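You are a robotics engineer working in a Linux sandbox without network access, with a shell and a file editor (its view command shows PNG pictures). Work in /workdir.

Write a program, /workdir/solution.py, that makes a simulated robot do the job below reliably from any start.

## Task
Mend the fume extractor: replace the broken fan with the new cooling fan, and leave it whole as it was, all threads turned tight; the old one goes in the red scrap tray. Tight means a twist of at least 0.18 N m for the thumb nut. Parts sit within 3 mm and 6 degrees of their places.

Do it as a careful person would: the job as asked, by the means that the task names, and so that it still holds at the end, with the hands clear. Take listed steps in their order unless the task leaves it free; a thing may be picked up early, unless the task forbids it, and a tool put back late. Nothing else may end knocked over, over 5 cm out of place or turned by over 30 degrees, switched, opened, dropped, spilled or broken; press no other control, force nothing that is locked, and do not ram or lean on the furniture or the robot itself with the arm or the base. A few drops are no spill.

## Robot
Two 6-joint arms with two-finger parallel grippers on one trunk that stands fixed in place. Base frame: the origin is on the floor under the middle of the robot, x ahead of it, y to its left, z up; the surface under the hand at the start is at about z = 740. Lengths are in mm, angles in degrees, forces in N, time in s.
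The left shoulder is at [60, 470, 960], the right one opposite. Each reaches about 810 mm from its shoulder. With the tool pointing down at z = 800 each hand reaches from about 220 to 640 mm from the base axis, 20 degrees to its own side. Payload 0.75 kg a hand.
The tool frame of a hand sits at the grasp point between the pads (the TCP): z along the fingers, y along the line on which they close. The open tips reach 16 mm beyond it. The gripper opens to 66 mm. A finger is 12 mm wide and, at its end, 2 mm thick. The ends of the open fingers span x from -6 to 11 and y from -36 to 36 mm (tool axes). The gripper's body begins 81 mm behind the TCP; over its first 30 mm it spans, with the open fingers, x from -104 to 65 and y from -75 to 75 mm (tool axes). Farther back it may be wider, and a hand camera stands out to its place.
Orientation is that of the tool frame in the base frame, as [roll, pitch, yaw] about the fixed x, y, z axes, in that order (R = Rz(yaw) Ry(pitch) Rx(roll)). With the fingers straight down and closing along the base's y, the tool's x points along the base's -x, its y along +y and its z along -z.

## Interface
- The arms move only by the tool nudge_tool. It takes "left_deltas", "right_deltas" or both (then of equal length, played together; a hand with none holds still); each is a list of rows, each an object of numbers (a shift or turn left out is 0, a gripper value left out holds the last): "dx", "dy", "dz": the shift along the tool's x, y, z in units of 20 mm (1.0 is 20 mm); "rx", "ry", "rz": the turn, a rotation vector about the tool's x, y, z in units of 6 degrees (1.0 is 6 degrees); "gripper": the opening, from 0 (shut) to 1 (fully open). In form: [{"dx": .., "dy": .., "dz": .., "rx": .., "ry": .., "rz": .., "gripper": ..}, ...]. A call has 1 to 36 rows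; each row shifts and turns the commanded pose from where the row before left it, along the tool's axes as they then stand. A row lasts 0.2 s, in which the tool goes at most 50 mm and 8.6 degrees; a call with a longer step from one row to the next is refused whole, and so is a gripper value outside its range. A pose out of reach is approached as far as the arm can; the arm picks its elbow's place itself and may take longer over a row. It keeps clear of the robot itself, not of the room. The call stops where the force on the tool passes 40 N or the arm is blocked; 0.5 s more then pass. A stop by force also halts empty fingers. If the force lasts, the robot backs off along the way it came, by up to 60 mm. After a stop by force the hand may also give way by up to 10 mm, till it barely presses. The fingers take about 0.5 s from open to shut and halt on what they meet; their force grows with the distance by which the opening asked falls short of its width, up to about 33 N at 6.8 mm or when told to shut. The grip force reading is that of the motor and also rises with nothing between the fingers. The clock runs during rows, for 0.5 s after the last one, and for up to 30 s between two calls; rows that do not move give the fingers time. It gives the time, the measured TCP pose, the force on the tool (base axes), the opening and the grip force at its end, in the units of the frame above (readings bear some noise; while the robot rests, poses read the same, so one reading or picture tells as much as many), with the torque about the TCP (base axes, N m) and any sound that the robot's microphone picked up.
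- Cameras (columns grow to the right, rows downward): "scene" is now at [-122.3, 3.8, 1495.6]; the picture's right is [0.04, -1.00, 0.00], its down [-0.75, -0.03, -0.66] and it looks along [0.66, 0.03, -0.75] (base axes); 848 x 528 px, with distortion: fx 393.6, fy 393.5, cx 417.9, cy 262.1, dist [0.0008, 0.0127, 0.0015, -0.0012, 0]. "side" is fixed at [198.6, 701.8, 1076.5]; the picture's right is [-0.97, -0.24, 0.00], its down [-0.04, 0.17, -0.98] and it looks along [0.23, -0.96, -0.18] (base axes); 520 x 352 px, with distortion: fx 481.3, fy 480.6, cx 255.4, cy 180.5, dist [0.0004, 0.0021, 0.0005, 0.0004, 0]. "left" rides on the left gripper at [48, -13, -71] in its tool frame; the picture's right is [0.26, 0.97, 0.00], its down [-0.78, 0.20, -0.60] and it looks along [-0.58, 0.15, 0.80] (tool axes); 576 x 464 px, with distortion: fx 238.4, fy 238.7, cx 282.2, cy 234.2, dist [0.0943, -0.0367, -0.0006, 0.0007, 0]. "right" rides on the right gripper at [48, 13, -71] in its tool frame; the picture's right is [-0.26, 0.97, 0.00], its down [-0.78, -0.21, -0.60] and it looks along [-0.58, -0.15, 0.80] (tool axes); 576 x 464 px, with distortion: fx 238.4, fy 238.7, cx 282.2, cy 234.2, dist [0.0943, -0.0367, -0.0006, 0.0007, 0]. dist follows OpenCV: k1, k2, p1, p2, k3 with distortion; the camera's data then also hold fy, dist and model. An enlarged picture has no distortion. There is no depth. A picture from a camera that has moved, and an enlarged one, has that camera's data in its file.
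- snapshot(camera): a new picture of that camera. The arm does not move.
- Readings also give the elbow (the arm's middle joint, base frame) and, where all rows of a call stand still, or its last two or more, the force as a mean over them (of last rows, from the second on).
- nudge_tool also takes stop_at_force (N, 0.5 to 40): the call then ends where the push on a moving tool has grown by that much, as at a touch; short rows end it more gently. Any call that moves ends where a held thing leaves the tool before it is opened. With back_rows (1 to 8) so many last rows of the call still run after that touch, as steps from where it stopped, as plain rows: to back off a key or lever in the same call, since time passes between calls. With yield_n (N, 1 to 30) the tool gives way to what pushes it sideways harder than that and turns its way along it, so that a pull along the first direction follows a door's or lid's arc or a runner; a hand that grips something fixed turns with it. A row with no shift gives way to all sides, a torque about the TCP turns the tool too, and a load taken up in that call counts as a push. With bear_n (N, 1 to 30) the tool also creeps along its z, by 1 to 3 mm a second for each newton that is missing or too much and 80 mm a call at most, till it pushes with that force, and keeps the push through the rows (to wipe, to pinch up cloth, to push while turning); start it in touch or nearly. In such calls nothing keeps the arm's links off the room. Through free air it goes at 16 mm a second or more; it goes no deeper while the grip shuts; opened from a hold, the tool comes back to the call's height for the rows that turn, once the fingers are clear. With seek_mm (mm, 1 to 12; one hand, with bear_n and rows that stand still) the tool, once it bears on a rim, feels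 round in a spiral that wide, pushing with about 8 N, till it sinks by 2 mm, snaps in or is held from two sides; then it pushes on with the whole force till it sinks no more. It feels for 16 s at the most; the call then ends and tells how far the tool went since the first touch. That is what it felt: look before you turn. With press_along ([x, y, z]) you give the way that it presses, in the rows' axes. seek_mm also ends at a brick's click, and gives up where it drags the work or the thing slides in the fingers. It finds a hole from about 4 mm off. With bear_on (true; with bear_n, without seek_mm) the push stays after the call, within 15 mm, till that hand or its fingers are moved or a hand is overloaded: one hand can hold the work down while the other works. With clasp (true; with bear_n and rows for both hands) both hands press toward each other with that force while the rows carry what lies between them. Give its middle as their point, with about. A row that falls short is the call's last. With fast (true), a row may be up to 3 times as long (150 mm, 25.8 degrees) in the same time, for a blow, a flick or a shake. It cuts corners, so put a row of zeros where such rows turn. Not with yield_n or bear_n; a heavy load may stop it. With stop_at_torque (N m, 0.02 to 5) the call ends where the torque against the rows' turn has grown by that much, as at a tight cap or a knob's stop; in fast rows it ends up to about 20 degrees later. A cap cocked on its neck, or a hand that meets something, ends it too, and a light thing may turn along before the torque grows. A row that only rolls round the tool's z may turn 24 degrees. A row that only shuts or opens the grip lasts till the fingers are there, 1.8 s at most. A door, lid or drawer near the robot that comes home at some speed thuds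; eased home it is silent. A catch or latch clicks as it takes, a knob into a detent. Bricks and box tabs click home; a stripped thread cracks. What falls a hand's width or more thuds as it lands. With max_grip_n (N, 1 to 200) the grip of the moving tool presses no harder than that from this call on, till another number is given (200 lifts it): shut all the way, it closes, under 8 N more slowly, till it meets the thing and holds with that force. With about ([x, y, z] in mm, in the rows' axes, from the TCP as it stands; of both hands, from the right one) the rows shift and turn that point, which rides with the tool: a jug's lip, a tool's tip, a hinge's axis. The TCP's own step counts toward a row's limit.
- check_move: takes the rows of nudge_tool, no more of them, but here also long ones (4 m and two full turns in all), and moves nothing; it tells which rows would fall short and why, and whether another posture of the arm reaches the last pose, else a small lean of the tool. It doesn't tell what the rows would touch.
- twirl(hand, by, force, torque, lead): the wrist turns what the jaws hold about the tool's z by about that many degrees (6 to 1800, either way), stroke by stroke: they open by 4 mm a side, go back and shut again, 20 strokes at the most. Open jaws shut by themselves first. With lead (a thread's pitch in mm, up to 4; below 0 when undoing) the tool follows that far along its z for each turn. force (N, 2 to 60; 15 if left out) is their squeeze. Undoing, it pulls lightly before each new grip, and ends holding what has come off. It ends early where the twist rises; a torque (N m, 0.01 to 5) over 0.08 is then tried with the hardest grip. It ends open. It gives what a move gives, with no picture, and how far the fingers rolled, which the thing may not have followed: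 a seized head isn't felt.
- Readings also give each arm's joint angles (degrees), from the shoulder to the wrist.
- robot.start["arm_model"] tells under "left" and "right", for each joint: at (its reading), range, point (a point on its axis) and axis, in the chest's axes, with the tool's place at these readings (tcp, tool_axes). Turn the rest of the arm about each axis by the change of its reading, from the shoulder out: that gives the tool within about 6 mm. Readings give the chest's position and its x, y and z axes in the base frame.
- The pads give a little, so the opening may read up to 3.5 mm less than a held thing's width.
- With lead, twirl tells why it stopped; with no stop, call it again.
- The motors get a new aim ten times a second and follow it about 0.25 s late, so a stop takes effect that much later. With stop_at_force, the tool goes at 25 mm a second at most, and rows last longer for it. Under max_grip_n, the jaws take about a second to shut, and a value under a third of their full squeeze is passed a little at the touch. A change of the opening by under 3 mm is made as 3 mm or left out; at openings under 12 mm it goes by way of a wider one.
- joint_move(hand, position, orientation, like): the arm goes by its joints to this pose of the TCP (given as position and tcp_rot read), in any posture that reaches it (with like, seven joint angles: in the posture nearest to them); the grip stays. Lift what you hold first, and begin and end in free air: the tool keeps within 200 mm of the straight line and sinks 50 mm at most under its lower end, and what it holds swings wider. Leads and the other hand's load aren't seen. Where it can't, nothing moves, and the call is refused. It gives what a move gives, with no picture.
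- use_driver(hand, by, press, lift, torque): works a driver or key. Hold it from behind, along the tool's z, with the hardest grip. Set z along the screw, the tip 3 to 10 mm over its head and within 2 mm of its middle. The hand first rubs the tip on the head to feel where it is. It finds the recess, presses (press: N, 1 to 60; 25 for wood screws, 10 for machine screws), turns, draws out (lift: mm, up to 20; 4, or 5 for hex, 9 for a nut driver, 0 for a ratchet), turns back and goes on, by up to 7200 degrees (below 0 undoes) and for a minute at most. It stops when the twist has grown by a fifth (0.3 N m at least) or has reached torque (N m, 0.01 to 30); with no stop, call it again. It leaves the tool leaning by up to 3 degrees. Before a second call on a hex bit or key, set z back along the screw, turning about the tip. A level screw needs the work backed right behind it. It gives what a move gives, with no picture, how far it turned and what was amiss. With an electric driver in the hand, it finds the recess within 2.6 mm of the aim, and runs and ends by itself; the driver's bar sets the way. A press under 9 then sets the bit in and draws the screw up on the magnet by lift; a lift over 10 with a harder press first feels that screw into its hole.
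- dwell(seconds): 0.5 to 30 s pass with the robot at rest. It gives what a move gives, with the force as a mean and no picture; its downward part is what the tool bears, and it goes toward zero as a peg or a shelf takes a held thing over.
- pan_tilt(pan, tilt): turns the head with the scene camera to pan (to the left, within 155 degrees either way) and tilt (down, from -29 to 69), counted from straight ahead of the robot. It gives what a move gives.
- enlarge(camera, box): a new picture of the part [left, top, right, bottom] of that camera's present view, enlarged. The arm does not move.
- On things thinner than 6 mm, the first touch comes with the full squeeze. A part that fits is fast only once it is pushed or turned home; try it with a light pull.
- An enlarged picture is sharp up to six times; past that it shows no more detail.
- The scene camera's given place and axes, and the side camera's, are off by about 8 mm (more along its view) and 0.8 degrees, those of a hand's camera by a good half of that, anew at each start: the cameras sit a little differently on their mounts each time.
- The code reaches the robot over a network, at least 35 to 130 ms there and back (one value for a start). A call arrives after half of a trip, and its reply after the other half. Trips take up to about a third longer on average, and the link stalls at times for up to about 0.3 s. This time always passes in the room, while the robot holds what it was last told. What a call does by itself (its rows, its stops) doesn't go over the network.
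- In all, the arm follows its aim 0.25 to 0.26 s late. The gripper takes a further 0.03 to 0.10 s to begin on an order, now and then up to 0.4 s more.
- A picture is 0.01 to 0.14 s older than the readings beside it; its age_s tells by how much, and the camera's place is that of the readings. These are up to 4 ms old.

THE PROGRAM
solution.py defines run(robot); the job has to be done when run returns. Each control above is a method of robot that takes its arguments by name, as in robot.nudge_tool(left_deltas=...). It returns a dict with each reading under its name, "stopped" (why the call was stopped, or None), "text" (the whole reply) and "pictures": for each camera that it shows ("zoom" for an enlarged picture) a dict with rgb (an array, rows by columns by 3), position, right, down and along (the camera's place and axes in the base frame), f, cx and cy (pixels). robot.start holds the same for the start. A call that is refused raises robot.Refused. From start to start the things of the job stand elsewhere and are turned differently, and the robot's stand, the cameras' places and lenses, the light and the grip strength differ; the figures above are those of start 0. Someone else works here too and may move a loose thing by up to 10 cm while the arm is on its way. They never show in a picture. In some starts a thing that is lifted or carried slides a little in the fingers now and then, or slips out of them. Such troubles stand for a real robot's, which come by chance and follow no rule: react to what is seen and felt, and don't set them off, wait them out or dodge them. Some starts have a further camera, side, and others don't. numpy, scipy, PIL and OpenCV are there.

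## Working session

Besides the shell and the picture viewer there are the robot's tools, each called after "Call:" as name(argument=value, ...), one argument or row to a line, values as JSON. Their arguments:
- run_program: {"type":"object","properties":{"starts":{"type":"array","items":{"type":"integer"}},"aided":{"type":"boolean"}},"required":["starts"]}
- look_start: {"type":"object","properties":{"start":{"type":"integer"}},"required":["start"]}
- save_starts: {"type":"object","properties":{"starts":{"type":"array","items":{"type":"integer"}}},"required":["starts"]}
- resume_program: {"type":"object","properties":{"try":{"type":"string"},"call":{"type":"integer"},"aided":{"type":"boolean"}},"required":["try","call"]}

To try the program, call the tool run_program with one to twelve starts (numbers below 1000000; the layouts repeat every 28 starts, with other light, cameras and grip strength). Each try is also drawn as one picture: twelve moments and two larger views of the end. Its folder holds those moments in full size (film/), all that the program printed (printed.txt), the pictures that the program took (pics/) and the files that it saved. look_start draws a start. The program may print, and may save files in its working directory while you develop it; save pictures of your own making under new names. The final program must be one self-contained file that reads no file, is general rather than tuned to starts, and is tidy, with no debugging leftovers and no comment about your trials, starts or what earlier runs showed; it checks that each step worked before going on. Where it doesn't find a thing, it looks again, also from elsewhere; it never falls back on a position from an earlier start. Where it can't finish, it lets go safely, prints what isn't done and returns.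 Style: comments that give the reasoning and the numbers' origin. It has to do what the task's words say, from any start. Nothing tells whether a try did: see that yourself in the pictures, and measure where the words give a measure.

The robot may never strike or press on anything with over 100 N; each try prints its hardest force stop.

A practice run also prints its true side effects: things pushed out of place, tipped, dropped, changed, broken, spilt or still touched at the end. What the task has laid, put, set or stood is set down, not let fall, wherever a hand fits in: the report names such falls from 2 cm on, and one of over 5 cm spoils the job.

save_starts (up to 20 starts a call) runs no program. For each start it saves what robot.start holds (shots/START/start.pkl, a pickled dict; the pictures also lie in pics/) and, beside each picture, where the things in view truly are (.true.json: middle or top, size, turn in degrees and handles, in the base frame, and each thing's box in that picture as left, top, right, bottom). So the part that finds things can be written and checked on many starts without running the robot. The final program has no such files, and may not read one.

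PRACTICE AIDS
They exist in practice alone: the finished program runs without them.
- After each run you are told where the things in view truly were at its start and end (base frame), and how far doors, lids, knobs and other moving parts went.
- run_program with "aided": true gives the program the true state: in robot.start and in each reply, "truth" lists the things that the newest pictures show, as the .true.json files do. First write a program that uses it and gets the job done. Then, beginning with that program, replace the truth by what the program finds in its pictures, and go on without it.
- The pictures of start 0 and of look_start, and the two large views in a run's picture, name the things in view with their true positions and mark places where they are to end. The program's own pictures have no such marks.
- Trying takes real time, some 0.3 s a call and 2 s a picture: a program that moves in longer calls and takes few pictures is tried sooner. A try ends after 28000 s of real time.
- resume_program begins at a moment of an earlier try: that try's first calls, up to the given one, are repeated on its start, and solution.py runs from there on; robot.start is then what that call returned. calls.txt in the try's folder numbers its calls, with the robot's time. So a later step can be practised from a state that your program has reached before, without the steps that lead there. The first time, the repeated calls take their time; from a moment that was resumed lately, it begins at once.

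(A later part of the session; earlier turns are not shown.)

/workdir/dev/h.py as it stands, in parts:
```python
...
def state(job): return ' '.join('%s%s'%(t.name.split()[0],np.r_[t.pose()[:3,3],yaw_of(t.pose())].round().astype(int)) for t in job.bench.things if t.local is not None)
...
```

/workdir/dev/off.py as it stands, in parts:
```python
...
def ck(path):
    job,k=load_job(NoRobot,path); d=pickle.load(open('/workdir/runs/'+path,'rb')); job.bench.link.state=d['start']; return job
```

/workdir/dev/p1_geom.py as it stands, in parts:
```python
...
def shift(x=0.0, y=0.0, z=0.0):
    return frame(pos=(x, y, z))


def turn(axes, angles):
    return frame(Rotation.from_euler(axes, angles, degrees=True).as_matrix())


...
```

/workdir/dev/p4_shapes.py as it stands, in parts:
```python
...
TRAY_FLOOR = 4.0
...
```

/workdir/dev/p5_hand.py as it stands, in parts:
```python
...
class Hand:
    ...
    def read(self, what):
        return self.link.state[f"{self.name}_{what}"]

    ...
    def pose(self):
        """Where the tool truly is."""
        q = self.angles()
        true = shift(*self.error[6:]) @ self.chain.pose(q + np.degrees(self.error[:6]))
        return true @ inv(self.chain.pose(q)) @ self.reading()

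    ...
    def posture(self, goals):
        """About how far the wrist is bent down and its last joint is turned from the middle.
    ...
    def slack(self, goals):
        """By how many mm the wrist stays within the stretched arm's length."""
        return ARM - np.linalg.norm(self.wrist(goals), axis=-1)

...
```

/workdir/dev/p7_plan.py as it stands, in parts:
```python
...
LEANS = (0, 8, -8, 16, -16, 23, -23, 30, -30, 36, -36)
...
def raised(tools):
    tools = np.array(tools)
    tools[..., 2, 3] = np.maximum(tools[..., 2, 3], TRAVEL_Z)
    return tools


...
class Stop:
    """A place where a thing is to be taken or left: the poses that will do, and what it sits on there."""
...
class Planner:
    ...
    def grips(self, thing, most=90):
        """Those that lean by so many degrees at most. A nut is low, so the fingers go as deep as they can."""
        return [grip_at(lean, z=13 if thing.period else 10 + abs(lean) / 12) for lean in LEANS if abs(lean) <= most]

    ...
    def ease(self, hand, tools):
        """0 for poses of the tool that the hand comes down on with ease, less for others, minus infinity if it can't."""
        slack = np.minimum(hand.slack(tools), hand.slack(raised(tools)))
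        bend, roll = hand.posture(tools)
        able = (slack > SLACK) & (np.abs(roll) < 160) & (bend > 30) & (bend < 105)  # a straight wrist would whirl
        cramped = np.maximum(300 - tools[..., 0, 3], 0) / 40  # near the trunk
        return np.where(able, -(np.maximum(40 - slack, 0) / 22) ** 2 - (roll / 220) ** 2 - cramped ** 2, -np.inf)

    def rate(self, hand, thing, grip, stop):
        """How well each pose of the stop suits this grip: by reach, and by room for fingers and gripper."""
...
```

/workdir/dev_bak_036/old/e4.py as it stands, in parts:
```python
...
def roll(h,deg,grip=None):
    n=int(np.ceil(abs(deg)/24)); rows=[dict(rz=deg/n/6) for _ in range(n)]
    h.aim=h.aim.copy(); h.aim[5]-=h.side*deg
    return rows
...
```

```bash
cd /workdir/dev; cat p6_bench.py h.py build.sh off.py ed.py lg.sh nl.sh sm.sh
```

```text
# ----------------------------------------------------------------------------------------------
# What stands where
# ----------------------------------------------------------------------------------------------

# Colours as bounds on three logarithms, each against the grey board in the same picture:
# brightness, red over green, and green over blue.
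BLUES = ((-9, -9, -9), (0.3, -0.06, -0.1))
REDS = ((-9, 0.5, -0.3), (9, 9, 0.3))
YELLOWS = ((-9, 0.0, 0.28), (9, 0.35, 9))
BLACKS = ((-9, -0.12, -0.1), (-0.4, 0.12, 0.1))
GOOD_FIT = 0.55  # the share of edges that match is over 0.7 for a true fit, and under 0.45 by chance


class Thing:
    """A rigid thing. It lies loose, sits on another one, or is held: `local` is its pose on its host."""

    def __init__(self, name, shape, colour, period, plain=None):
        self.name, self.own, self.plain, self.colour = name, shape, plain or shape, colour
        self.period = period  # it looks the same when turned by so many degrees (0: by any)
        self.half, self.height = shape.tops[:, :2].max(0), shape.tops[:, 2].max()
        self.host, self.local, self.parts = None, None, []
        self.doubt = np.zeros(6)  # how far (three mm, three degrees) it may be from there

    def pose(self):
        return self.local if self.host is None else self.host.pose() @ self.local

    def put(self, host, local):
        if isinstance(self.host, Thing):
            self.host.parts.remove(self)
        if isinstance(host, Thing):
            host.parts.append(self)
        self.host, self.local = host, local

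    def root(self):
        return self.host if isinstance(self.host, Thing) else self

    def shape(self, plain=False, without=None):
        """With all that sits on it. The plain one has no repeating edges that a rough fit could mix up."""
        shape = self.plain if plain else self.own
        for part in self.parts:
            if part is not without:
                shape = shape.joined(part.shape(plain), part.local)
        return shape

    def turns(self, pose):
        """All the poses that look like this one."""
        return np.array([pose @ turn("z", a) for a in range(0, 360, self.period or 30)])


def find_board(view):
    """The board is the 640 x 300 mm patch that isn't green, with green mat around it."""
    cell = 6.0
    x, y = np.meshgrid(np.arange(100, 1000, cell), np.arange(-700, 700, cell))
    points = np.stack([x, y, np.full(x.shape, BOARD_Z)], -1)
    green = np.clip(view.tones(points) @ [-5, 10, -5] - 1, 0, 1) * view.inside(view.project(points))
    u, v = np.meshgrid(*[np.arange(-66, 67) * cell] * 2)
    found = []
    for yaw in range(-180, 0, 3):
        out = (np.abs(apply(turn("z", -yaw), np.stack([u, v, 0 * u], -1))[..., :2]) - BOARD_HALF).max(-1)
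        band, edge, inner = (out > 3) & (out < 21), (out < -3) & (out > -21), out < -3
        pattern = band / band.sum() - edge / edge.sum() - inner / inner.sum()
        scores = cv2.filter2D(green, -1, pattern, borderType=cv2.BORDER_CONSTANT)
        found.append((scores.max(), yaw, points.reshape(-1, 3)[np.argmax(scores)].tolist()))
    _, yaw, middle = max(found)
    return fit_shape(view, BOARD, upright(middle, yaw), [25, 25, 15, 1.5, 1.5, 4], (20, 10, 5, 3))


class Bench:
    """The robot's hands and cameras, and what they have shown of the things."""

    def __init__(self, robot):
        self.link = Link(robot)
        self.left, self.right = self.hands = Hand(self.link, "left"), Hand(self.link, "right")
        self.base = Thing("extractor", BASE, BLUES, 180)
        self.stack = Thing("cover", STACK, BLUES, 180, PLAIN_STACK)
        self.nuts = {side: Thing("thumb nut", NUT, YELLOWS, 0) for side in SIDES}
        self.new_fan = Thing("new fan", WHITE_FAN, BLACKS, 90)
        self.old_fan = Thing("broken fan", ANY_FAN, BLACKS, 90)
        self.kept_fan = Thing("sound fan", WHITE_FAN, BLACKS, 90)
        self.tray = Thing("scrap tray", TRAY, REDS, 180)
        self.things = [self.base, self.tray, self.stack, self.new_fan, self.old_fan, self.kept_fan, *self.nuts.values()]
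        self.stack.put(self.base, STACK_SEAT)
        for side, nut in self.nuts.items():
            nut.put(self.base, nut_seat(side))
        self.board = None  # its pose
        self.overview = None  # the scene camera's whole picture, with its corrected pose

    def roots(self, without=()):
        """The things whose place is known and that don't sit on another one."""
        return [t for t in self.things if t.local is not None and t.root() is t and t not in without]

    def load(self, hand):
        return next((thing for thing in self.things if thing.host is hand), None)

    def other(self, hand):
        return self.right if hand is self.left else self.left

    def inset(self, points):
        """How far inside the board's outline the points lie."""
        return (BOARD_HALF - np.abs(apply(inv(self.board), points)[..., :2])).min(-1)

    def board_points(self, margin, cell):
        x, y = np.meshgrid(*(np.arange(-half - margin, half + margin + 1, cell) for half in BOARD_HALF))
        return apply(self.board, np.stack([x, y, 0 * x], -1))

    def masked(self, view, own_hiders, *subjects):
        """Let the view know of all that may hide the subjects."""
        view.hiders = own_hiders + [(t.shape().grown(2), inv(view.pose) @ t.pose()) for t in self.roots(subjects)]
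        return view

    def lay(self, thing, pose, doubt):
        """Note where a loose thing lies. It lies flat on the board, unless it hangs over the edge."""
        flat = self.inset(pose[:3, 3]) > min(30, thing.half.min() + 5)
        thing.put(None, levelled(pose, BOARD_Z) if flat else pose)
        thing.doubt = np.array([doubt, doubt, 0, 0, 0, doubt] if flat else [doubt, doubt, 3, 6, 6, doubt], float)

    # -- the scene camera

    def level_scene(self):
        """The board is level and of known height, which corrects the scene camera's given pose."""
        for pan, tilt in ((0, 48), (-15, 55), (15, 40)):
            self.link.call("pan_tilt", pan=pan, tilt=tilt)
            self.overview = self.link.picture("scene")
            fit = find_board(self.overview)
            if fit.share > GOOD_FIT:
                self.board = fit.pose
                fit = fit_shape(self.scene_view(self.board_points(30, 20)), BOARD, fit.pose, [25, 25, 15, 1.5, 1.5, 4], (5, 3, 2))
                self.board = levelled(fit.pose, BOARD_Z)
                self.overview.pose = self.board @ inv(fit.pose) @ self.overview.pose
                return
        raise Trouble("the parts board was not found")

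    def scene_view(self, points):
        """An enlarged picture that holds these points."""
        view = self.link.picture("scene", self.overview.box(points, 4))
        view.pose = self.overview.pose
        return view

    def against_board(self, view, points):
        """Brightness, red over green and green over blue at the points, against the board's grey."""
        spots = self.board_points(-15, 15).reshape(-1, 3)
        spots = spots[view.shows(spots)]
        grey = np.median(view.tones(spots), 0) if len(spots) else np.zeros(3)
        return (view.tones(points) - grey) @ np.transpose([LIGHT, (1, -1, 0), (0, 1, -1)])

    def is_white(self, view, pose):
        """A sound fan's hub is white, lighter than the board; the burnt-out one's is brown."""
        return np.median(self.against_board(view, apply(pose, [(5 * x, 5 * y, 18.25) for x, y in SQUARE]))[:, 0]) > -0.15

    def search(self, view, thing):
        """The best fit of the thing at the patches of its colour on and around the board."""
        cell = 4.0
        points = self.board_points(100, cell) + 0.7 * thing.shape().tops[:, 2].max() * UP
        colours = self.against_board(view, points)
        mask = np.all((colours > thing.colour[0]) & (colours < thing.colour[1]), -1)
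        mask &= view.shows(points.reshape(-1, 3)).reshape(mask.shape)
        # The heat is high at a patch of the thing's size with little of that colour around it.
        steps = np.arange(-2.4, 2.4, cell / thing.half.max())
        radius = np.hypot(*np.meshgrid(steps, steps))
        disc, ring = radius < 1.2, np.abs(radius - 2) < 0.3
        heat = cv2.filter2D(mask.astype(np.float32), -1, disc / disc.sum() - 1.5 * ring / ring.sum())
        plain, full, fits = thing.shape(True), thing.shape(), [Fit(None)]
        for _ in range(6):
            middle = points.reshape(-1, 3)[np.argmax(heat)]
            if heat.max() < 0.05 or max(fit.share for fit in fits) > 0.8:
                break
            heat[np.linalg.norm(points - middle, axis=-1) < 1.5 * thing.half.max()] = 0
            tries = [slide_shape(view, plain, upright((*middle[:2], BOARD_Z), yaw), 0.4 * thing.half.max() + 5)
                     for yaw in range(0, thing.period or 1, 10)]
            for guess, _ in sorted(tries, key=lambda found: -found[1])[:3]:
                guess = self.dropped(view, guess)
                fit = sight(view, plain, full, guess, 10, self.freedom(thing, guess), tries=2)
                lies = tilt_of(fit.pose) < 22 and abs(fit.pose[2, 3] - BOARD_Z + 3) < 9
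                if lies and (thing.colour is not BLACKS or self.is_white(view, fit.pose) == (thing.own is WHITE_FAN)):
                    fits.append(fit)
        return max(fits, key=lambda fit: fit.share)

    def dropped(self, view, pose):
        """The level pose on the board that lies on the same line of sight."""
        middle = view.on_level(view.project(pose[:3, 3]), BOARD_Z)[0]
        return upright(middle, yaw_of(pose))

    def freedom(self, thing, pose):
        """How far a fit may move a thing that lies about here."""
        flat = self.inset(pose[:3, 3]) > 35
        return [15, 15, *((2, 1, 1) if flat else (5, 8, 8)), 10 if thing.period else 0]

    def loose(self):
        return [t for t in self.things if t.host is None and (t.local is not None or t in (self.base, self.tray, self.new_fan))]

    def survey(self, view, things):
        """Find these loose things anew; gives those that this view doesn't show."""
        own_hiders, missing = list(view.hiders), []
        for thing in things:
            fit = Fit(None) if thing.local is None else sight(
                self.masked(view, own_hiders, thing), thing.shape(True), thing.shape(), thing.local, 12,
                self.freedom(thing, thing.local))
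            if fit.share > GOOD_FIT:
                self.lay(thing, fit.pose, 1.5)
            else:
                missing.append(thing)
        for thing in list(missing):
            fit = self.search(self.masked(view, own_hiders, *missing), thing)
            if fit.share > GOOD_FIT:
                turns = thing.turns(fit.pose)
                same = 0 if thing.local is None else np.argmin([angle_of(inv(thing.local) @ T) for T in turns])
                self.lay(thing, turns[same], 1.5)
                missing.remove(thing)
        return missing

    # -- the hands' cameras

    def find_load(self, view, hand, load):
        """What is held may have slid between the pads, or swung about the line on which they close."""
        fit = Fit(None)
        for swing in (0, 12, -12, 24, -24, 36, -36):
            if fit.share < (0.65 if swing else 1):
                guess = hand.pose() @ shift(*PAD) @ turn("y", swing) @ shift(*-PAD) @ load.local
                found = sight(view, load.shape(True), load.shape(), guess, 6, [3, 3, 3, 4, 4, 4 if load.period else 0])
                fit = found if found.share > fit.share + 0.1 * bool(swing) else fit
        if fit.share < GOOD_FIT:
            raise Trouble(f"the {load.name} doesn't sit in the hand as it did")
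        load.local = inv(hand.pose()) @ fit.pose

    def look(self, hand, thing=None, without=None, within=18.0, least=GOOD_FIT):
        """Take a picture, and learn from it how the hand holds its load and how it stands to the thing."""
        view, load = hand.view(), self.load(hand)
        fingers = view.hiders
        if load is not None:
            self.find_load(view, hand, load)
        if thing is not None and thing is not load:
            expected = thing.pose()
            spread = [10, 10, 10, 6, 6, 6] if thing.period else [10, 10, 5, 1, 1, 0]
            fit = sight(self.masked(view, fingers, thing), thing.shape(True), thing.shape(False, without), expected, within + 10, spread)
            off = twist(inv(expected) @ fit.pose)
            if fit.share < least or norm(off[:3]) > within or abs(np.degrees(off[5])) > 12:
                raise Trouble(f"the {thing.name} is not where it was")
            self.lay(thing, hand.fix(view, expected, thing.doubt, fit), 0.4)
        return view

    def measure(self, view, part, spread, reach=5):
        """Fit one part of the extractor by itself, and note how it sits there."""
        rest = part.host.shape(without=part)
        hiders = view.hiders
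        view.hiders = hiders + [(rest.grown(-0.5), inv(view.pose) @ part.host.pose())]
        fit = sight(view, part.shape(True), part.shape(), part.pose(), reach, spread)
        view.hiders = hiders
        if fit.share < GOOD_FIT:
            raise Trouble(f"the {part.name} is not where it should be")
        part.local = inv(part.host.pose()) @ fit.pose


# ---- development harness
import pickle, json, os, traceback, sys
np.set_printoptions(precision=1, suppress=True, linewidth=220)
def tw(T): v=twist(T); v[3:]=np.degrees(v[3:]); return v
CALLS=[0]; TRUTH={}; LOG=open('log.txt','w'); NOW=[0]; NV=[0]
def log(*a): print('[%d %.0f]'%(CALLS[0],NOW[0]),*a,file=LOG,flush=True)
_call=Link.call
def _counted(self,name,**a):
    CALLS[0]+=1
    r=_call(self,name,**a); NOW[0]=self.state['time_s']
    for t in r.get('truth',[]):
        if 'centre' in t and 'yaw' in t and not any(w in t['name'] for w in ('leaflet','cloth')): TRUTH.setdefault(CALLS[0],[]).append((t['name'].split()[-1] if 'broken' not in t['name'] else 'broken',[int(c) for c in t['centre']],t['yaw'],t['tilt']))
    if name=='nudge_tool':
        h='left' if 'left_deltas' in a else 'right'; rows=a[h+'_deltas']
        extra=[l for l in r['text'].split('\n') if l and not l.startswith(('left','right','chest','head','time','stops so far'))]; extra=[e.replace('; the commanded pose is now the measured one','') for e in extra]
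        log(' ',h[0],len(rows),[round(x['gripper']*66) for x in rows if 'gripper' in x] or '',np.array(r[h+'_position']),'F',np.array(r[h+'_wrist_force']),'Tz',r[h+'_torque'][2],'gap',r[h+'_finger_gap'],'q6 %.1f'%r[h+'_joint angles'][-1] if abs(r[h+'_torque'][2])>0.12 else '',extra or '')
        if extra and not any(w in str(extra) for w in ('torque grew','first touch','stopped in row')): print('!',CALLS[0],str(extra)[:80])
    return r
Link.call=_counted
_sight=sight
def sight(view,plain,full,guess,reach,spread,**k):
    f=_sight(view,plain,full,guess,reach,spread,**k); fr=sys._getframe(1)
    t=fr.f_locals.get('part') or (fr.f_locals.get('load') if fr.f_locals.get('load') is not None and reach==6 else fr.f_locals.get('thing'))
    if fr.f_code.co_name=='watch_cover': t=fr.f_locals['stack' if reach==8 else 'base']
    log('   fit',fr.f_code.co_name,getattr(t,'name',''),'%.2f'%f.share,f.count,tw(inv(guess)@f.pose))
    if f.share<0.7 and fr.f_code.co_name!='search' or KEEP:
        NV[0]+=1
        pickle.dump(dict(pic=dict(rgb=view.rgb,f=view.f[0],fy=view.f[1],cx=view.c[0],cy=view.c[1],dist=view.dist,position=view.pose[:3,3],right=view.pose[:3,0],down=view.pose[:3,1],along=view.pose[:3,2]),hiders=[(s.blocks,p) for s,p in view.hiders],full=full.__dict__,plain=plain.__dict__,guess=guess,pose=f.pose,reach=reach,spread=spread),open('v%04d_%d.pkl'%(CALLS[0],NV[0]),'wb'))
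    return f
KEEP=False
def _wrap(cls,name,after=None):
    f=getattr(cls,name)
    def g(self,*a,**k):
        if after is None: log(name,*[x.name for x in a if hasattr(x,'name')])
        r=f(self,*a,**k)
        if after: after(self,a,r)
        return r
    setattr(cls,name,g)
for n in ('grasp','release','set_down','land','slide','survey','tighten','spin_on','lift','let_go'): _wrap(Job,n)
_wrap(Hand,'fix',lambda h,a,r:log('   err',h.name,np.degrees(h.error[:6]),h.error[6:]))
_wrap(Hand,'find_fingers',lambda h,a,r:log('   fingers',r,tw(h.mount)))
_wrap(Job,'nut_lift',lambda j,a,r:log('   LIFT %.1f'%r,(inv(nut_seat(a[1]))@j.bench.nuts[a[1]].local)[:2,3]))
_wrap(Planner,'choose',lambda p,a,r:log('   choose',a[0].name,r and (r[0].name,'lean %.0f'%np.degrees(np.arcsin(-r[1][2,0])),[np.r_[P[:3,3],yaw_of(P)] for P in r[2]])))
_wrap(Planner,'working_pose',lambda p,a,r:log('   working',r is not None and np.r_[r[:2,3],yaw_of(r)]))
_wrap(Hand,'seek')
_wrap(Bench,'find_load',lambda b,a,r:log('   load',tw(inv(DOWN)@a[2].local)[:3]*[-1,1,-1],'tilt %.0f'%tilt_of(a[2].local)))
SEEN={}
def _obs(b,a,r):
    if CALLS[0] in TRUTH:
        new=[t for t in TRUTH[CALLS[0]] if t[0] not in ('board',) and t not in SEEN.get(t[0],[])]
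        for n in set(t[0] for t in new): SEEN[n]=[t for t in TRUTH[CALLS[0]] if t[0]==n]
        if new: log('   T',' '.join('%s%s/%g/%g'%(t[0],str(t[1]).replace(' ',''),t[2],t[3]) for t in new))
_wrap(Bench,'look',_obs); _wrap(Job,'watch_cover',lambda j,a,r:(log('   rel',tw(inv(j.bench.base.pose()@STACK_SEAT)@j.bench.stack.pose())),_obs(j,a,r)))
def state(job): return ' '.join('%s%s'%(t.name.split()[0],np.r_[t.pose()[:3,3],yaw_of(t.pose())].round().astype(int)) for t in job.bench.things if t.local is not None)
def save(job,k):
    b=job.bench; b.link.call('dwell',seconds=0.5); idx=lambda h:None if h is None else ('h',b.hands.index(h)) if isinstance(h,Hand) else ('t',b.things.index(h))
    o=b.overview
    pickle.dump(dict(k=k,calls=CALLS[0],pictures={n:dict(p,rgb=np.asarray(p['rgb'])//255) for n,p in START[0]['pictures'].items() if n in ('left','right')},start={n:v for n,v in START[0].items() if n!='pictures'},hands=[{n:v for n,v in h.__dict__.items() if n not in('link','chain','camera')} for h in b.hands],things=[(idx(t.host),t.local,t.doubt) for t in b.things],board=b.board,overview=o.__dict__,job={n:v for n,v in job.__dict__.items() if n not in('bench','plan')}),open('ck%d.pk'%k,'wb'))
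START=[None]
def load_job(robot,path):
    d=pickle.load(open('/workdir/runs/'+path,'rb')); 
    class R: start=dict(d['start'],pictures=d.get('pictures') or pickle.load(open('/workdir/shots/%s/start.pkl'%path.split('/')[0].split('start')[1],'rb'))['pictures'])
    START[0]=R.start; job=Job(R); b=job.bench; b.link.robot=robot; b.link.state=robot.start; CALLS[0]=d['calls']
    for h,v in zip(b.hands,d['hands']): h.__dict__.update(v)
    for t,(i,local,doubt) in zip(b.things,d['things']): t.put(None if i is None else (b.hands if i[0]=='h' else b.things)[i[1]],local); t.doubt=doubt
    b.board=d['board']; b.overview=View.__new__(View); b.overview.__dict__.update(d['overview']); job.__dict__.update(d['job'])
    return job,d['k']
def run_steps(robot,path=None,last=99):
    if path: job,first=load_job(robot,path)
    else: job,first=Job(robot),0; START[0]=robot.start
    for k,(name,step) in list(enumerate(job.steps()))[first:last]:
        log('STEP',k,name)
        try: job.attempt(step) if hasattr(job,'attempt') else step()
        except Exception as e:
            print('FAILED',k,name,CALLS[0],repr(e)); log(traceback.format_exc()); print(state(job)); return job
        save(job,k+1); log('DONE',state(job)); print('%d@%d'%(k+1,CALLS[0]),end=' ')
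    return job
#!/bin/bash
# usage: build.sh 'python code for run' -> solution.py = program parts + harness + that code
cd /workdir
(cat dev/p[0-9]_*.py dev/h.py; echo; echo "$1") > solution.py
python3 -c "import ast;ast.parse(open('/workdir/solution.py').read())"
# offline: load a checkpoint without a robot
import glob,os
os.chdir('/tmp')
exec(''.join(open(f).read() for f in sorted(glob.glob('/workdir/dev/p[0-9]_*.py')))+open('/workdir/dev/h.py').read())
class NoRobot: start=None
def ck(path):
    job,k=load_job(NoRobot,path); d=pickle.load(open('/workdir/runs/'+path,'rb')); job.bench.link.state=d['start']; return job
def sub(f,a,b):
    f='/workdir/dev/'+f; s=open(f).read(); assert s.count(a)==1,(f,s.count(a),a); open(f,'w').write(s.replace(a,b))
def cut(f,a,b,new):
    f='/workdir/dev/'+f; s=open(f).read(); i=s.index(a); j=s.index(b,i) if b else len(s); open(f,'w').write(s[:i]+new+s[j:])
#!/bin/bash
# usage: lg.sh run from to [drop-regex] [width] -> compact log of these calls
awk -v a=$2 -v b=$3 '/^\[/{n=substr($1,2)+0} n>=a&&n<=b' /workdir/runs/$1/log.txt | grep -v "fit search\|^  File\|^    \|err left\|err right\|^$\|Traceback" | grep -Ev "${4:-xxxxx}" | sed -E "s/ +/ /g; s/\[ /[/g; s/ \]/]/g; s/^\[([0-9]+) [0-9]+\]/\1/; s/'stops so far[^']*'//; s/; the commanded.*//" | cut -c1-${5:-170}
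#!/bin/bash
# nut log: run from to
/workdir/dev/lg.sh $1 $2 $3 "fit measure" 200 | python3 -c "
import sys,re
out=[]
for l in sys.stdin:
    m=re.match(r'(\d+) [lr] 2 \[([-\d. ]+)\] F \[.*?\] Tz (\S+) gap (\S+)',l)
    if m and 'stopped' not in l: out.append((m[1],m[2],m[3],m[4])); continue
    if out: print(out[0][0],'..',' '.join('%s/%s'%(o[2].replace('0.','.'),o[3]) if k==0 or o[3]!=out[k-1][3] else o[2].replace('0.','.') for k,o in enumerate(out)),'[%s]'%out[-1][1]); out=[]
    l=re.sub(r'(shroud|filter|grille|fan|tray)\[\S+ ?','',l); l=re.sub(r' F \[.*?\]','',l)
    print(l.strip()[:150])
"
#!/bin/bash
# summary of nut strokes and landings: sm.sh RUNPREFIX starts...
r=$1; shift
for s in "$@"; do python3 - /workdir/runs/${r}_start$s/log.txt $s <<'PY'
import sys,re
out=[];kind='';tw=[]
for l in open(sys.argv[1]):
    m=re.match(r'\[(\d+) \d+\] +(.*)',l)
    if not m: continue
    t=m[2]
    if t.startswith('STEP') and t.split()[1] in('2','3','9','10'): out.append('\n  |'); kind=''
    elif t.startswith('spin_on'): kind='s'
    elif t.startswith('tighten'): kind='T'
    elif t.startswith('seek'): out.append('seek')
    elif t.startswith('LIFT'): out.append(kind+t.split()[1]+('' if out[-1]!='\n  |' else re.sub(' +',' ',t[t.index('['):])))
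print(sys.argv[2],' '.join(out).replace('\n  ',''))
PY
done
```

```bash
cd /workdir/dev; cat p4_shapes.py p1_geom.py; cat t21.py; ls /workdir/runs | tail -20
```

```text
# ----------------------------------------------------------------------------------------------
# The things. Sizes were measured in close pictures. Each frame has its origin under the middle
# of the thing, z up, and x along its length.
# ----------------------------------------------------------------------------------------------

BOARD_Z = 748.0  # the bench at 740 and the 8 mm parts board on it
DECK_Z = 40.0  # top of the extractor's base, where the fans and the shroud stand
STACK_H = 47.0  # shroud 24, filter 13, grille 10
STUD_X, STUD_TOP = 65.0, 99.0
FAN_X, FAN_H = 25.5, 20.0
SIDES = (-1, 1)
SQUARE = ((1, 1), (-1, 1), (-1, -1), (1, -1))
NUT_H, NUT_R = 14.0, 12.5
TRAY_FLOOR = 4.0
BOARD_HALF = np.array([320.0, 150.0])
TIP = 16.0  # the fingertips reach this far beyond the TCP
PAD = np.array([2.5, 0.0, 9.0])  # the middle of the patch where a finger touches, in the tool frame


def make_base():
    shape = Shape()
    # a 180 x 84 mm box with edges rounded to 4 mm
    for z in (36.0, 5.0):
        for s in (-1, 1):
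            shape.rod((-86, 38 * s, z), (86, 38 * s, z), 4, BLUE, 4, 0.15 if z > 20 else 0.7)
            shape.rod((86 * s, -38, z), (86 * s, 38, z), 4, BLUE, 4, 0.15 if z > 20 else 0.7)
    corners = [(86 * sx, 38 * sy, z) for sx in (-1, 1) for sy in (-1, 1) for z in (5.0, 36.0)]
    for low, high in zip(corners[::2], corners[1::2]):
        shape.rod(low, high, 4, BLUE, 4, 0.15)
    shape.block(90, 42, 4, 0, DECK_Z)
    ways = unit([w for w in np.ndindex(3, 3, 3) if w != (1, 1, 1)] - np.ones(3))
    shape.blocks[0] = np.c_[ways, np.max(ways @ np.transpose(corners), 1) + 3.9]
    for side in SIDES:
        shape.circle(21.5, DECK_Z, DULL, centre=(side * FAN_X, 0))  # the vent under a fan
        shape.block(3, 3, 3, DECK_Z, STUD_TOP, centre=(side * STUD_X, 0))
    return shape


def make_stack(slots=True):
    """Shroud, filter and grille, one on the other."""
    shape = Shape()
    shape.ring(76, 29, 5.7, 0, WARM, "above", slack=0.15)
    shape.ring(76, 29, 5.7, 24, WARM, "below")
    shape.ring(76, 29, 5.7, 37, BLUE, "above")
    shape.ring(76, 29, 5.7, STACK_H, BLUE, slack=0.15)
    for k in range(12 if slots else 0):
        shape.ring(2.87, 22.76, 2.87, STACK_H, DARK, centre=((k - 5.5) * 8.594, 0), step=6)
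    shape.block(76, 29, 5.7, 0, STACK_H)
    return shape


def make_nut():
    shape = Shape()
    shape.circle(NUT_R, NUT_H, YELLOW, step=2)
    shape.circle(3.3, NUT_H, DARK, step=1.3)
    shape.rod((0, 0, 4), (0, 0, NUT_H), NUT_R, YELLOW, 2, 0.25)
    shape.block(NUT_R - 0.2, NUT_R - 0.2, NUT_R - 0.2, 3, NUT_H)
    return shape


def make_fan(white=True):
    shape = Shape()
    shape.ring(25, 25, 3.5, FAN_H, DULL, "rim", step=3)
    shape.ring(25, 25, 3.5, FAN_H, DARK, "below", step=3)
    shape.ring(25, 25, 3.5, 0, DARK, "above", step=3, slack=0.3)
    shape.circle(23.05, FAN_H, DARK, step=3)
    for sx, sy in SQUARE:
        shape.circle(2.0, FAN_H, DARK, centre=(20 * sx, 20 * sy), step=1.2)
        shape.rod((21.5 * sx, 21.5 * sy, 1), (21.5 * sx, 21.5 * sy, FAN_H - 1), 3.5, DULL)
    if white:
        shape.circle(10.25, 18.25, LIGHT, slack=0.2)
    shape.block(25, 25, 3.5, 0, 18.25)
    return shape


def make_tray():
    shape = Shape()
    shape.ring(55, 50, 9, 30, RED, "rim", step=5, slack=0.6)
    shape.ring(54, 49, 9, 0, RED, "above", step=5, slack=1.2)
    for sx, sy in SQUARE:
        shape.rod((46 * sx, 41 * sy, 3), (46 * sx, 41 * sy, 27), 8.7, RED, 5, 1.0)
    shape.block(54, 49, 9, 0, TRAY_FLOOR)
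    for s in SIDES:
        shape.block(2, 47, 2, 0, 29.5, centre=(52.5 * s, 0))
        shape.block(52, 2, 2, 0, 29.5, centre=(0, 47.5 * s))
    return shape


def make_board():
    """The parts board, which is less green than the mat; its frame lies in its top face."""
    shape = Shape()
    shape.ring(*BOARD_HALF, 12, 0, RED, "rim", step=12, slack=0.3)
    shape.ring(*BOARD_HALF, 12, -8, RED, "above", step=12, slack=0.5)
    return shape


def make_fingers(gap):
    """The outline of both fingers as their own camera sees it, in the tool frame."""
    shape = Shape()
    for s in (-1, 1):
        def at(x, y, z):
            return np.array([x, s * (gap / 2 + y), z])
        face = (48, 0, -71)
        shape.line(at(7.9, 3.0, 14), at(12.75, 13.3, -10), (0, -s, 0), face, DARK, 2, 0.05)
        shape.line(at(6.0, -0.08, TIP), at(-0.8, -0.08, TIP), (0, s, -1), face, DARK, 0.6, 0.05)
        shape.line(at(-3.0, 0.12, 14), at(-13.05, 2.86, -14), (1, s, 0), face, DARK, 2, 0.05)
    return shape


def make_jaws(gap):
    """Blocks a little larger than the fingers."""
    shape = Shape()
    for s in SIDES:
        rims = ((TIP + 0.7, -3, 8.3, -0.7, 3), (-14, -14.5, 15, 2, 16.5), (-32, -21, 20, 3.5, 25))
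        shape.hull([(x, s * (gap / 2 + y), z) for z, *xy in rims for x in xy[:2] for y in xy[2:]])
        shape.hull([(x, s * (gap / 2 + y), z) for x in (-25, 27) for y in (2, 32) for z in (-32, -81)])
    return shape


def make_gripper():
    """The gripper's body as the robot's data give it, and a housing round its camera."""
    shape = Shape()
    shape.hull([(x, y, z) for x in (-104, 65) for y in (-75, 75) for z in (-81, -230)])
    shape.hull([(x, y, z) for x in (25, 75) for y in (-35, 35) for z in (-52, -110)])
    return shape


def nut_seat(side, lift=0.0):
    return shift(side * STUD_X, 0, DECK_Z + STACK_H + lift)


def fan_seat(side, lift=0.0):
    return shift(side * FAN_X, 0, DECK_Z + lift)


BASE, STACK, PLAIN_STACK, NUT = make_base(), make_stack(), make_stack(False), make_nut()
WHITE_FAN, ANY_FAN, TRAY, BOARD, GRIPPER = make_fan(), make_fan(False), make_tray(), make_board(), make_gripper()
STACK_SEAT = shift(z=DECK_Z)
import itertools

import cv2
import numpy as np
from scipy.spatial import ConvexHull
from scipy.spatial.transform import Rotation

# ----------------------------------------------------------------------------------------------
# Frames. A pose is a 4 x 4 matrix; lengths are in mm, angles in degrees unless a name says "rad".
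# ----------------------------------------------------------------------------------------------


def frame(rot=None, pos=(0, 0, 0)):
    T = np.eye(4)
    if rot is not None:
        T[:3, :3] = rot
    T[:3, 3] = pos
    return T


def shift(x=0.0, y=0.0, z=0.0):
    return frame(pos=(x, y, z))


def turn(axes, angles):
    return frame(Rotation.from_euler(axes, angles, degrees=True).as_matrix())


def upright(pos, yaw):
    return shift(*pos) @ turn("z", yaw)


def inv(T):
    return frame(T[:3, :3].T, -T[:3, :3].T @ T[:3, 3])


def apply(T, points):
    return np.asarray(points, float) @ T[:3, :3].T + T[:3, 3]


def levelled(T, z):
    return upright((T[0, 3], T[1, 3], z), yaw_of(T))


def between(A, B, share):
    return frame((A @ untwist(share * twist(inv(A) @ B)))[:3, :3], A[:3, 3] + share * (B[:3, 3] - A[:3, 3]))


def twist(T):
    """A small pose as six numbers: its shift, then its rotation vector in radians."""
    return np.r_[T[:3, 3], Rotation.from_matrix(T[:3, :3]).as_rotvec()]


def untwist(v):
    return frame(Rotation.from_rotvec(v[3:]).as_matrix(), v[:3])


def yaw_of(T):
    return float(np.degrees(np.arctan2(T[1, 0], T[0, 0])))


def tilt_of(T):
    """Angle between the pose's z axis and the vertical, whichever way it points."""
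    return float(np.degrees(np.arccos(min(1.0, abs(T[2, 2])))))


def angle_of(T):
    return float(np.degrees(np.linalg.norm(twist(T)[3:])))


def near(A, B, distance, angle):
    return norm(A[:3, 3] - B[:3, 3]) < distance and angle_of(inv(A) @ B) < angle


def wrap(angle, period=360.0):
    return (angle + period / 2) % period - period / 2


def norm(v):
    return float(np.linalg.norm(v))


def unit(v):
    v = np.asarray(v, float)
    return v / np.maximum(np.linalg.norm(v, axis=-1, keepdims=True), 1e-9)
exec(open('/workdir/dev/off.py').read())
import time
for r in ('039_start14/ck7.pk','039_start21/ck7.pk'):
    job=ck(r); b=job.bench; P=job.plan; fan=b.new_fan; t=time.time()
    stop=Stop(fan.turns(b.base.pose() @ fan_seat(job.fan_side)), b.base); G=P.grips(fan,23)
    for _ in range(3):
        if P.fetch(fan,G,stop): break
        c=P.relay(fan,G,stop); print(time.time()-t); b.lay(fan,c[2][1],2)
print(open('/tmp/log.txt').read())
039_start18
039_start19
039_start21
039_start22
039_start23
039_start24
039_start25
039_start26
039_start27
039_start34
040_start14
040_start18
040_start19
040_start21
040_start23
040_start28
040_start29
040_start30
040_start42
040_start49
```

```bash
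cd /workdir/dev; cat > t22.py <<'EOF'
exec(open('/workdir/dev/off.py').read())
job=ck('040_start14/ck6.pk'); b=job.bench; P=job.plan; fan=b.old_fan
print(state(job))
poses = [b.tray.pose() @ shift(z=TRAY_FLOOR) @ turn("z", a) for a in range(0, 360, 15)]
stop=Stop(poses,b.tray)
for hand in b.hands:
  for lean,grip in zip(LEANS,P.grips(fan)):
    tools=stop.poses@grip
    sl=np.minimum(hand.slack(tools),hand.slack(raised(tools))); bend,roll=hand.posture(tools)
    k=np.argmax(sl)
    print(hand.name,lean,'slack %.0f'%sl[k],'bend %.0f roll %.0f'%(bend[k],roll[k]),'ease',P.ease(hand,tools).max().round(1),'rate',P.rate(hand,fan,grip,stop).max().round(1))
EOF
python3 t22.py; grep -n "choose\|STEP" /workdir/runs/039_start14/log.txt | head -30
```

```text
extractor[457 133 748  41] scrap[ 690 -171  748  164] cover[396 287 748  44] new[ 541 -110  748   55] broken[476 149 788  41] sound[438 116 788  41] thumb[312 176 748 -45] thumb[566 258 748  45]
left 0 slack -307 bend 91 roll -179 ease -inf rate -inf
left 8 slack -278 bend 83 roll -179 ease -inf rate -inf
left -8 slack -283 bend 83 roll 1 ease -inf rate -inf
left 16 slack -249 bend 74 roll -178 ease -inf rate -inf
left -16 slack -254 bend 74 roll 1 ease -inf rate -inf
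left 23 slack -224 bend 67 roll -178 ease -inf rate -inf
left -23 slack -229 bend 67 roll 2 ease -inf rate -inf
left 30 slack -200 bend 59 roll -178 ease -inf rate -inf
left -30 slack -204 bend 59 roll 2 ease -inf rate -inf
left 36 slack -181 bend 52 roll -178 ease -inf rate -inf
left -36 slack -185 bend 52 roll 2 ease -inf rate -inf
right 0 slack -88 bend 91 roll -176 ease -inf rate -inf
right 8 slack -59 bend 83 roll -176 ease -inf rate -inf
right -8 slack -64 bend 83 roll 4 ease -inf rate -inf
right 16 slack -30 bend 75 roll -176 ease -inf rate -inf
right -16 slack -35 bend 75 roll 4 ease -inf rate -inf
right 23 slack -5 bend 58 roll -175 ease -inf rate -inf
right -23 slack -10 bend 61 roll 5 ease -inf rate -inf
right 30 slack 19 bend 40 roll -173 ease -inf rate -inf
right -30 slack 15 bend 42 roll 6 ease -1.3 rate -1.3
right 36 slack 39 bend 28 roll -171 ease -0.6 rate -0.6
right -36 slack 35 bend 30 roll 8 ease -0.1 rate -0.6
1:[0 0] STEP 0 find the things
44:[18 27] STEP 1 bring the extractor within reach
67:[31 48] STEP 2 take off the first nut
150:[69 142]    choose thumb nut ('left', 'lean 0', [array([311.2, 175.6, 748. , -45.4])])
165:[78 157] STEP 3 take off the second nut
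260:[124 266]    choose thumb nut ('left', 'lean 0', [array([566.4, 258.5, 748. ,  44.6])])
275:[133 278] STEP 4 lift off the cover
276:[133 278]    choose cover ('left', 'lean 0', [array([456.9, 128.9, 788. ,  33.6]), array([397. , 288. , 748. ,  44.6])])
307:[152 307] STEP 5 find the broken fan
310:[155 313] STEP 6 put the broken fan in the scrap tray
311:[155 313]    choose broken fan None
312:[155 313]    choose broken fan ('right', 'lean 30', [array([ 690.2, -171.2,  752. ,   29. ])])
313:[155 313]    choose broken fan ('left', 'lean 36', [array([478.2, 143. , 788. ,  33.7]), array([550.2, -10.1, 748. , 134.6])])
343:[172 340]    choose broken fan ('right', 'lean 30', [array([551.4, -10.7, 748. , 134.4]), array([ 690.2, -171.2,  752. ,  119. ])])
379:[194 375] STEP 7 fit the new fan
380:[194 375]    choose new fan None
381:[194 375]    choose new fan ('left', 'lean 0', [array([478.5, 142.8, 788. , -56.8])])
382:[194 375]    choose new fan None
392:[196 381]    choose new fan None
393:[196 381]    choose new fan ('left', 'lean 0', [array([475.2, 147.1, 788. , -56.3])])
394:[196 381]    choose new fan None
403:[197 381]    choose new fan None
404:[197 381]    choose new fan ('left', 'lean 0', [array([474.2, 146.9, 788. ,  33.7])])
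405:[197 381]    choose new fan None
414:[198 381]    choose new fan None
415:[198 381]    choose new fan ('left', 'lean 0', [array([474.3, 146.9, 788. , -56.3])])
416:[198 381]    choose new fan None
425:[199 381]    choose new fan None
426:[199 381]    choose new fan ('left', 'lean 0', [array([474.3, 146.9, 788. , -56.3])])
427:[199 381]    choose new fan None
```

```bash
cd /workdir/dev; ./lg.sh 040_start19 407 470 "fit look|fit measure" 200
```

```text
407 DONE extractor[354 -37 748 75] scrap[357 -370 748 169] cover[354 -37 788 75] new[348 -61 788 75] broken[360 -370 753 19] sound[361 -12 788 75] thumb[454 -145 748 -29] thumb[371 26 835 75]
407 STEP 10 screw on the second nut
407 choose thumb nut ('right', 'lean 0', [array([454.5, -145. , 748. , -29.4]), array([337.9, -99.4, 835. , -44.8])])
407 grasp right thumb nut
408 l 32 [305.8 419.8 982.5] F [4.6 -0.6 1.7] Tz 0.01 gap 38.1 
409 r 13 [38] [442.2 -130.4 899.4] F [-6.5 -5.7 -0.7] Tz 0.01 gap 38.1 
410 r 7 [440.2 -132.7 816.9] F [0.4 1.7 2.4] Tz -0.07 gap 38.1 
412 r 6 [438.9 -128.7 779.] F [1.7 1.7 1.4] Tz 0.0 gap 38.1 
413 r 2 [439.5 -127.4 783.7] F [5.3 4.1 -3.5] Tz -0.01 gap 38.1 
415 r 2 [437.3 -130.9 785.5] F [1.2 1.1 -3.3] Tz 0.01 gap 38.1 
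416 r 2 [438.4 -131.2 786.] F [2. 2.6 -2.2] Tz -0.05 gap 38.1 
417 r 5 [438.7 -129.7 761.1] F [2.1 1.5 7.3] Tz 0.01 gap 38.1 
418 r 2 [0] [439.2 -128.8 761.2] F [0.7 0.1 -0.4] Tz -0.01 gap 23.3 
418 lift right
419 r 5 [441.7 -127.2 781.4] F [0.2 -0.1 -4.7] Tz 0.03 gap 23.3 
420 fit find_load thumb nut 0.88 49 [0.7 0.4 0.8 -0.9 -0.3 -0.7]
420 load [3.1 -0.1 16.4] tilt 1
420 T nut[439,-135,775]/-6/1
421 r 14 [327.5 -82.9 919.3] F [3.2 8.8 -0.2] Tz 0.02 gap 23.3 
422 fit find_load thumb nut 0.89 50 [-0.2 0.4 -0.2 1.4 0.6 0.]
422 load [2.7 0. 16.6] tilt 1
422 T nut[322,-91,914]/-21/2
423 r 5 [327. -84.7 873.5] F [-0.5 0.9 1.3] Tz -0.01 gap 23.3 
424 fit find_load thumb nut 0.89 49 [-0.1 0.3 -0.3 0.3 0.4 -0.]
424 load [2.3 0.1 16.9] tilt 1
424 T nut[322,-92,869]/-21/0
424 land right
425 r 4 [327.1 -84.4 863.3] F [0.2 0. 1.4] Tz -0.09 gap 23.3 
426 fit find_load thumb nut 0.91 50 [0.1 -0. -0. -0.1 -0.5 -0.]
426 load [2.3 -0. 16.9] tilt 1
426 T nut[322,-92,858]/-21/0
427 r 2 [324.9 -83.3 861.] F [0.6 1.2 2.3] Tz 0.01 gap 23.3 
428 fit find_load thumb nut 0.91 50 [0.1 -0. 0. 0.1 -0.3 0.]
428 load [2.4 -0.1 16.9] tilt 1
428 T nut[319,-90,856]/-21/1
429 r 2 [325.8 -84. 860.9] F [0.7 1. 1.4] Tz -0.04 gap 23.3 
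430 fit find_load thumb nut 0.89 49 [-0.1 -0. -0. -0.3 0.5 0.]
430 load [2.4 0. 16.9] tilt 1
430 T nut[321,-91,856]/-21/0
431 r 2 [325.9 -83.9 860.8] F [-0.5 0.1 -0.2] Tz 0.01 gap 23.3 
432 fit find_load thumb nut 0.91 50 [0.1 0.1 -0. 0.4 -0.5 0.]
432 load [2.3 -0.1 16.9] tilt 1
433 r 2 [325.9 -83.9 860.7] F [-2.7 -4.5 0.1] Tz 0.02 gap 23.3 
434 fit find_load thumb nut 0.96 53 [-0. 0. -0.1 -0.1 0.3 -0.]
434 load [2.3 -0. 17.] tilt 1
435 r 2 [325.7 -82.1 860.3] F [-0.2 -0.7 1.4] Tz 0.05 gap 23.3 
436 r 2 [326.3 -83.2 859.6] F [-1.5 -2.6 0.2] Tz 0.01 gap 23.3 
437 r 2 [326.3 -83.1 858.8] F [0.8 0.5 1.9] Tz -0.06 gap 23.3 
438 r 2 [326.3 -83.1 858.7] F [-1.7 -4.4 3.5] Tz 0.02 gap 23.3 
439 r 2 [326.3 -83.1 858.7] F [-2.3 -3.3 5.6] Tz 0.01 gap 23.3 
440 r 2 [326.3 -83. 858.6] F [-1.3 -1.9 9.5] Tz -0.02 gap 23.3 
441 r 2 [326.5 -82.8 858.6] F [-1.5 -2. 13.5] Tz -0.01 gap 23.3 
442 r 2 [326.4 -82.8 858.6] F [-1. -2.5 10.9] Tz 0.04 gap 23.3 
443 fit find_load thumb nut 0.96 53 [0. -0. 0. -0.1 -0. 0.]
443 load [2.3 -0. 16.9] tilt 1
443 T nut[321,-90,854]/-21/0
443 seek
444 r 4 [325.8 -81.5 852.1] F [2. 2.5 5.9] Tz 0.02 gap 23.3 ['the right tool went since the first touch: [-0.5, 1.6, -6.4]', 'stopped in row 4 (right hand): it sank and bears again, or is held from tw
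446 fit find_load thumb nut 0.91 50 [-0.2 0.5 -0.1 2.4 1. -0.]
446 load [1.8 0.2 17.] tilt 3
446 T nut[321,-89,848]/-21/0
447 r 3 [326. -81.3 852.1] F [-6.7 -7.9 3.9] Tz 0.05 gap 23.3 
447 release right thumb nut extractor
448 r 2 [38] [325.9 -81.2 852.2] F [0.3 -1.6 -1.5] Tz -0.02 gap 38.1 
449 r 5 [327.2 -79.1 880.3] F [0.1 -0.3 -3.6] Tz 0.04 gap 38.1 
450 r 25 [38] [322.3 -84.2 902.] F [4.4 7.9 0.2] Tz -0.02 gap 38.1 
452 r 5 [319.6 -84.5 873.4] F [1.5 0.7 2.5] Tz -0.04 gap 38.1 
453 r 2 [321.8 -81.3 876.1] F [-1.4 -1.3 -3.3] Tz 0.02 gap 38.1 
454 LIFT 5.8 [0.7 0.8]
454 spin_on right thumb nut
455 r 4 [320.5 -82.4 855.6] F [0. 1.4 2.6] Tz 0.02 gap 38.1 
456 r 2 [320.8 -85.6 854.8] F [0.8 1.5 1.9] Tz -0.06 gap 38.1 
457 r 16 [0] [319.4 -89.5 853.9] F [-0.1 0.7 4.8] Tz 0.04 gap 25.2 
458 r 15 [38] [318.4 -88.8 854.2] F [1.4 1.6 -1.7] Tz -0.02 gap 38.1 
459 T base[336,-31,797]/-108/0 fan[345,-6,798]/-108/0 fan[329,-55,798]/162/0 shroud[336,-32,800]/-108/0 filter[337,-32,818]/-108/0 grille[337,-32,830]/-108/0 nut[357,31,842]/-44/0 nut[316,-93,847]/24/
459 LIFT 13.0 [-5.5 -3.4]
459 spin_on right thumb nut
460 r 3 [320.8 -87.9 864.3] F [3.3 6.7 -1.9] Tz 0.02 gap 38.1 
461 r 2 [322.4 -87.6 864.3] F [3.9 5. -1.5] Tz -0.01 gap 38.1 
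462 r 16 [0] [324.9 -89.5 865.7] F [1.6 0.9 1.7] Tz -0.01 gap 0.0 
463 r 15 [38] [324.1 -88.8 866.9] F [1.3 2.6 0.1] Tz 0.03 gap 38.1 
464 T nut[356,31,842]/-44/0 nut[316,-93,847]/-3/0
464 LIFT 13.2 [-5.6 -3.4]
464 spin_on right thumb nut
465 r 2 [322.9 -86.3 865.] F [-3. -5.9 0.5] Tz 0.03 gap 38.1 
466 r 2 [322.5 -86.3 865.1] F [-2. -4. 1.3] Tz -0.01 gap 38.1 
467 r 16 [0] [322. -86.1 865.6] F [2. 1.8 2.2] Tz -0.04 gap 0.0 
468 r 15 [38] [321.1 -85.9 866.2] F [-0.8 -0.7 -0.6] Tz 0.0 gap 38.1 
469 T filter[336,-32,818]/-108/0 nut[316,-93,847]/-24/0
469 LIFT 13.4 [-5.2 -3.2]
469 spin_on right thumb nut
470 r 2 [321.6 -87.3 864.5] F [0.6 2. 2.4] Tz -0.05 gap 38.1 
```

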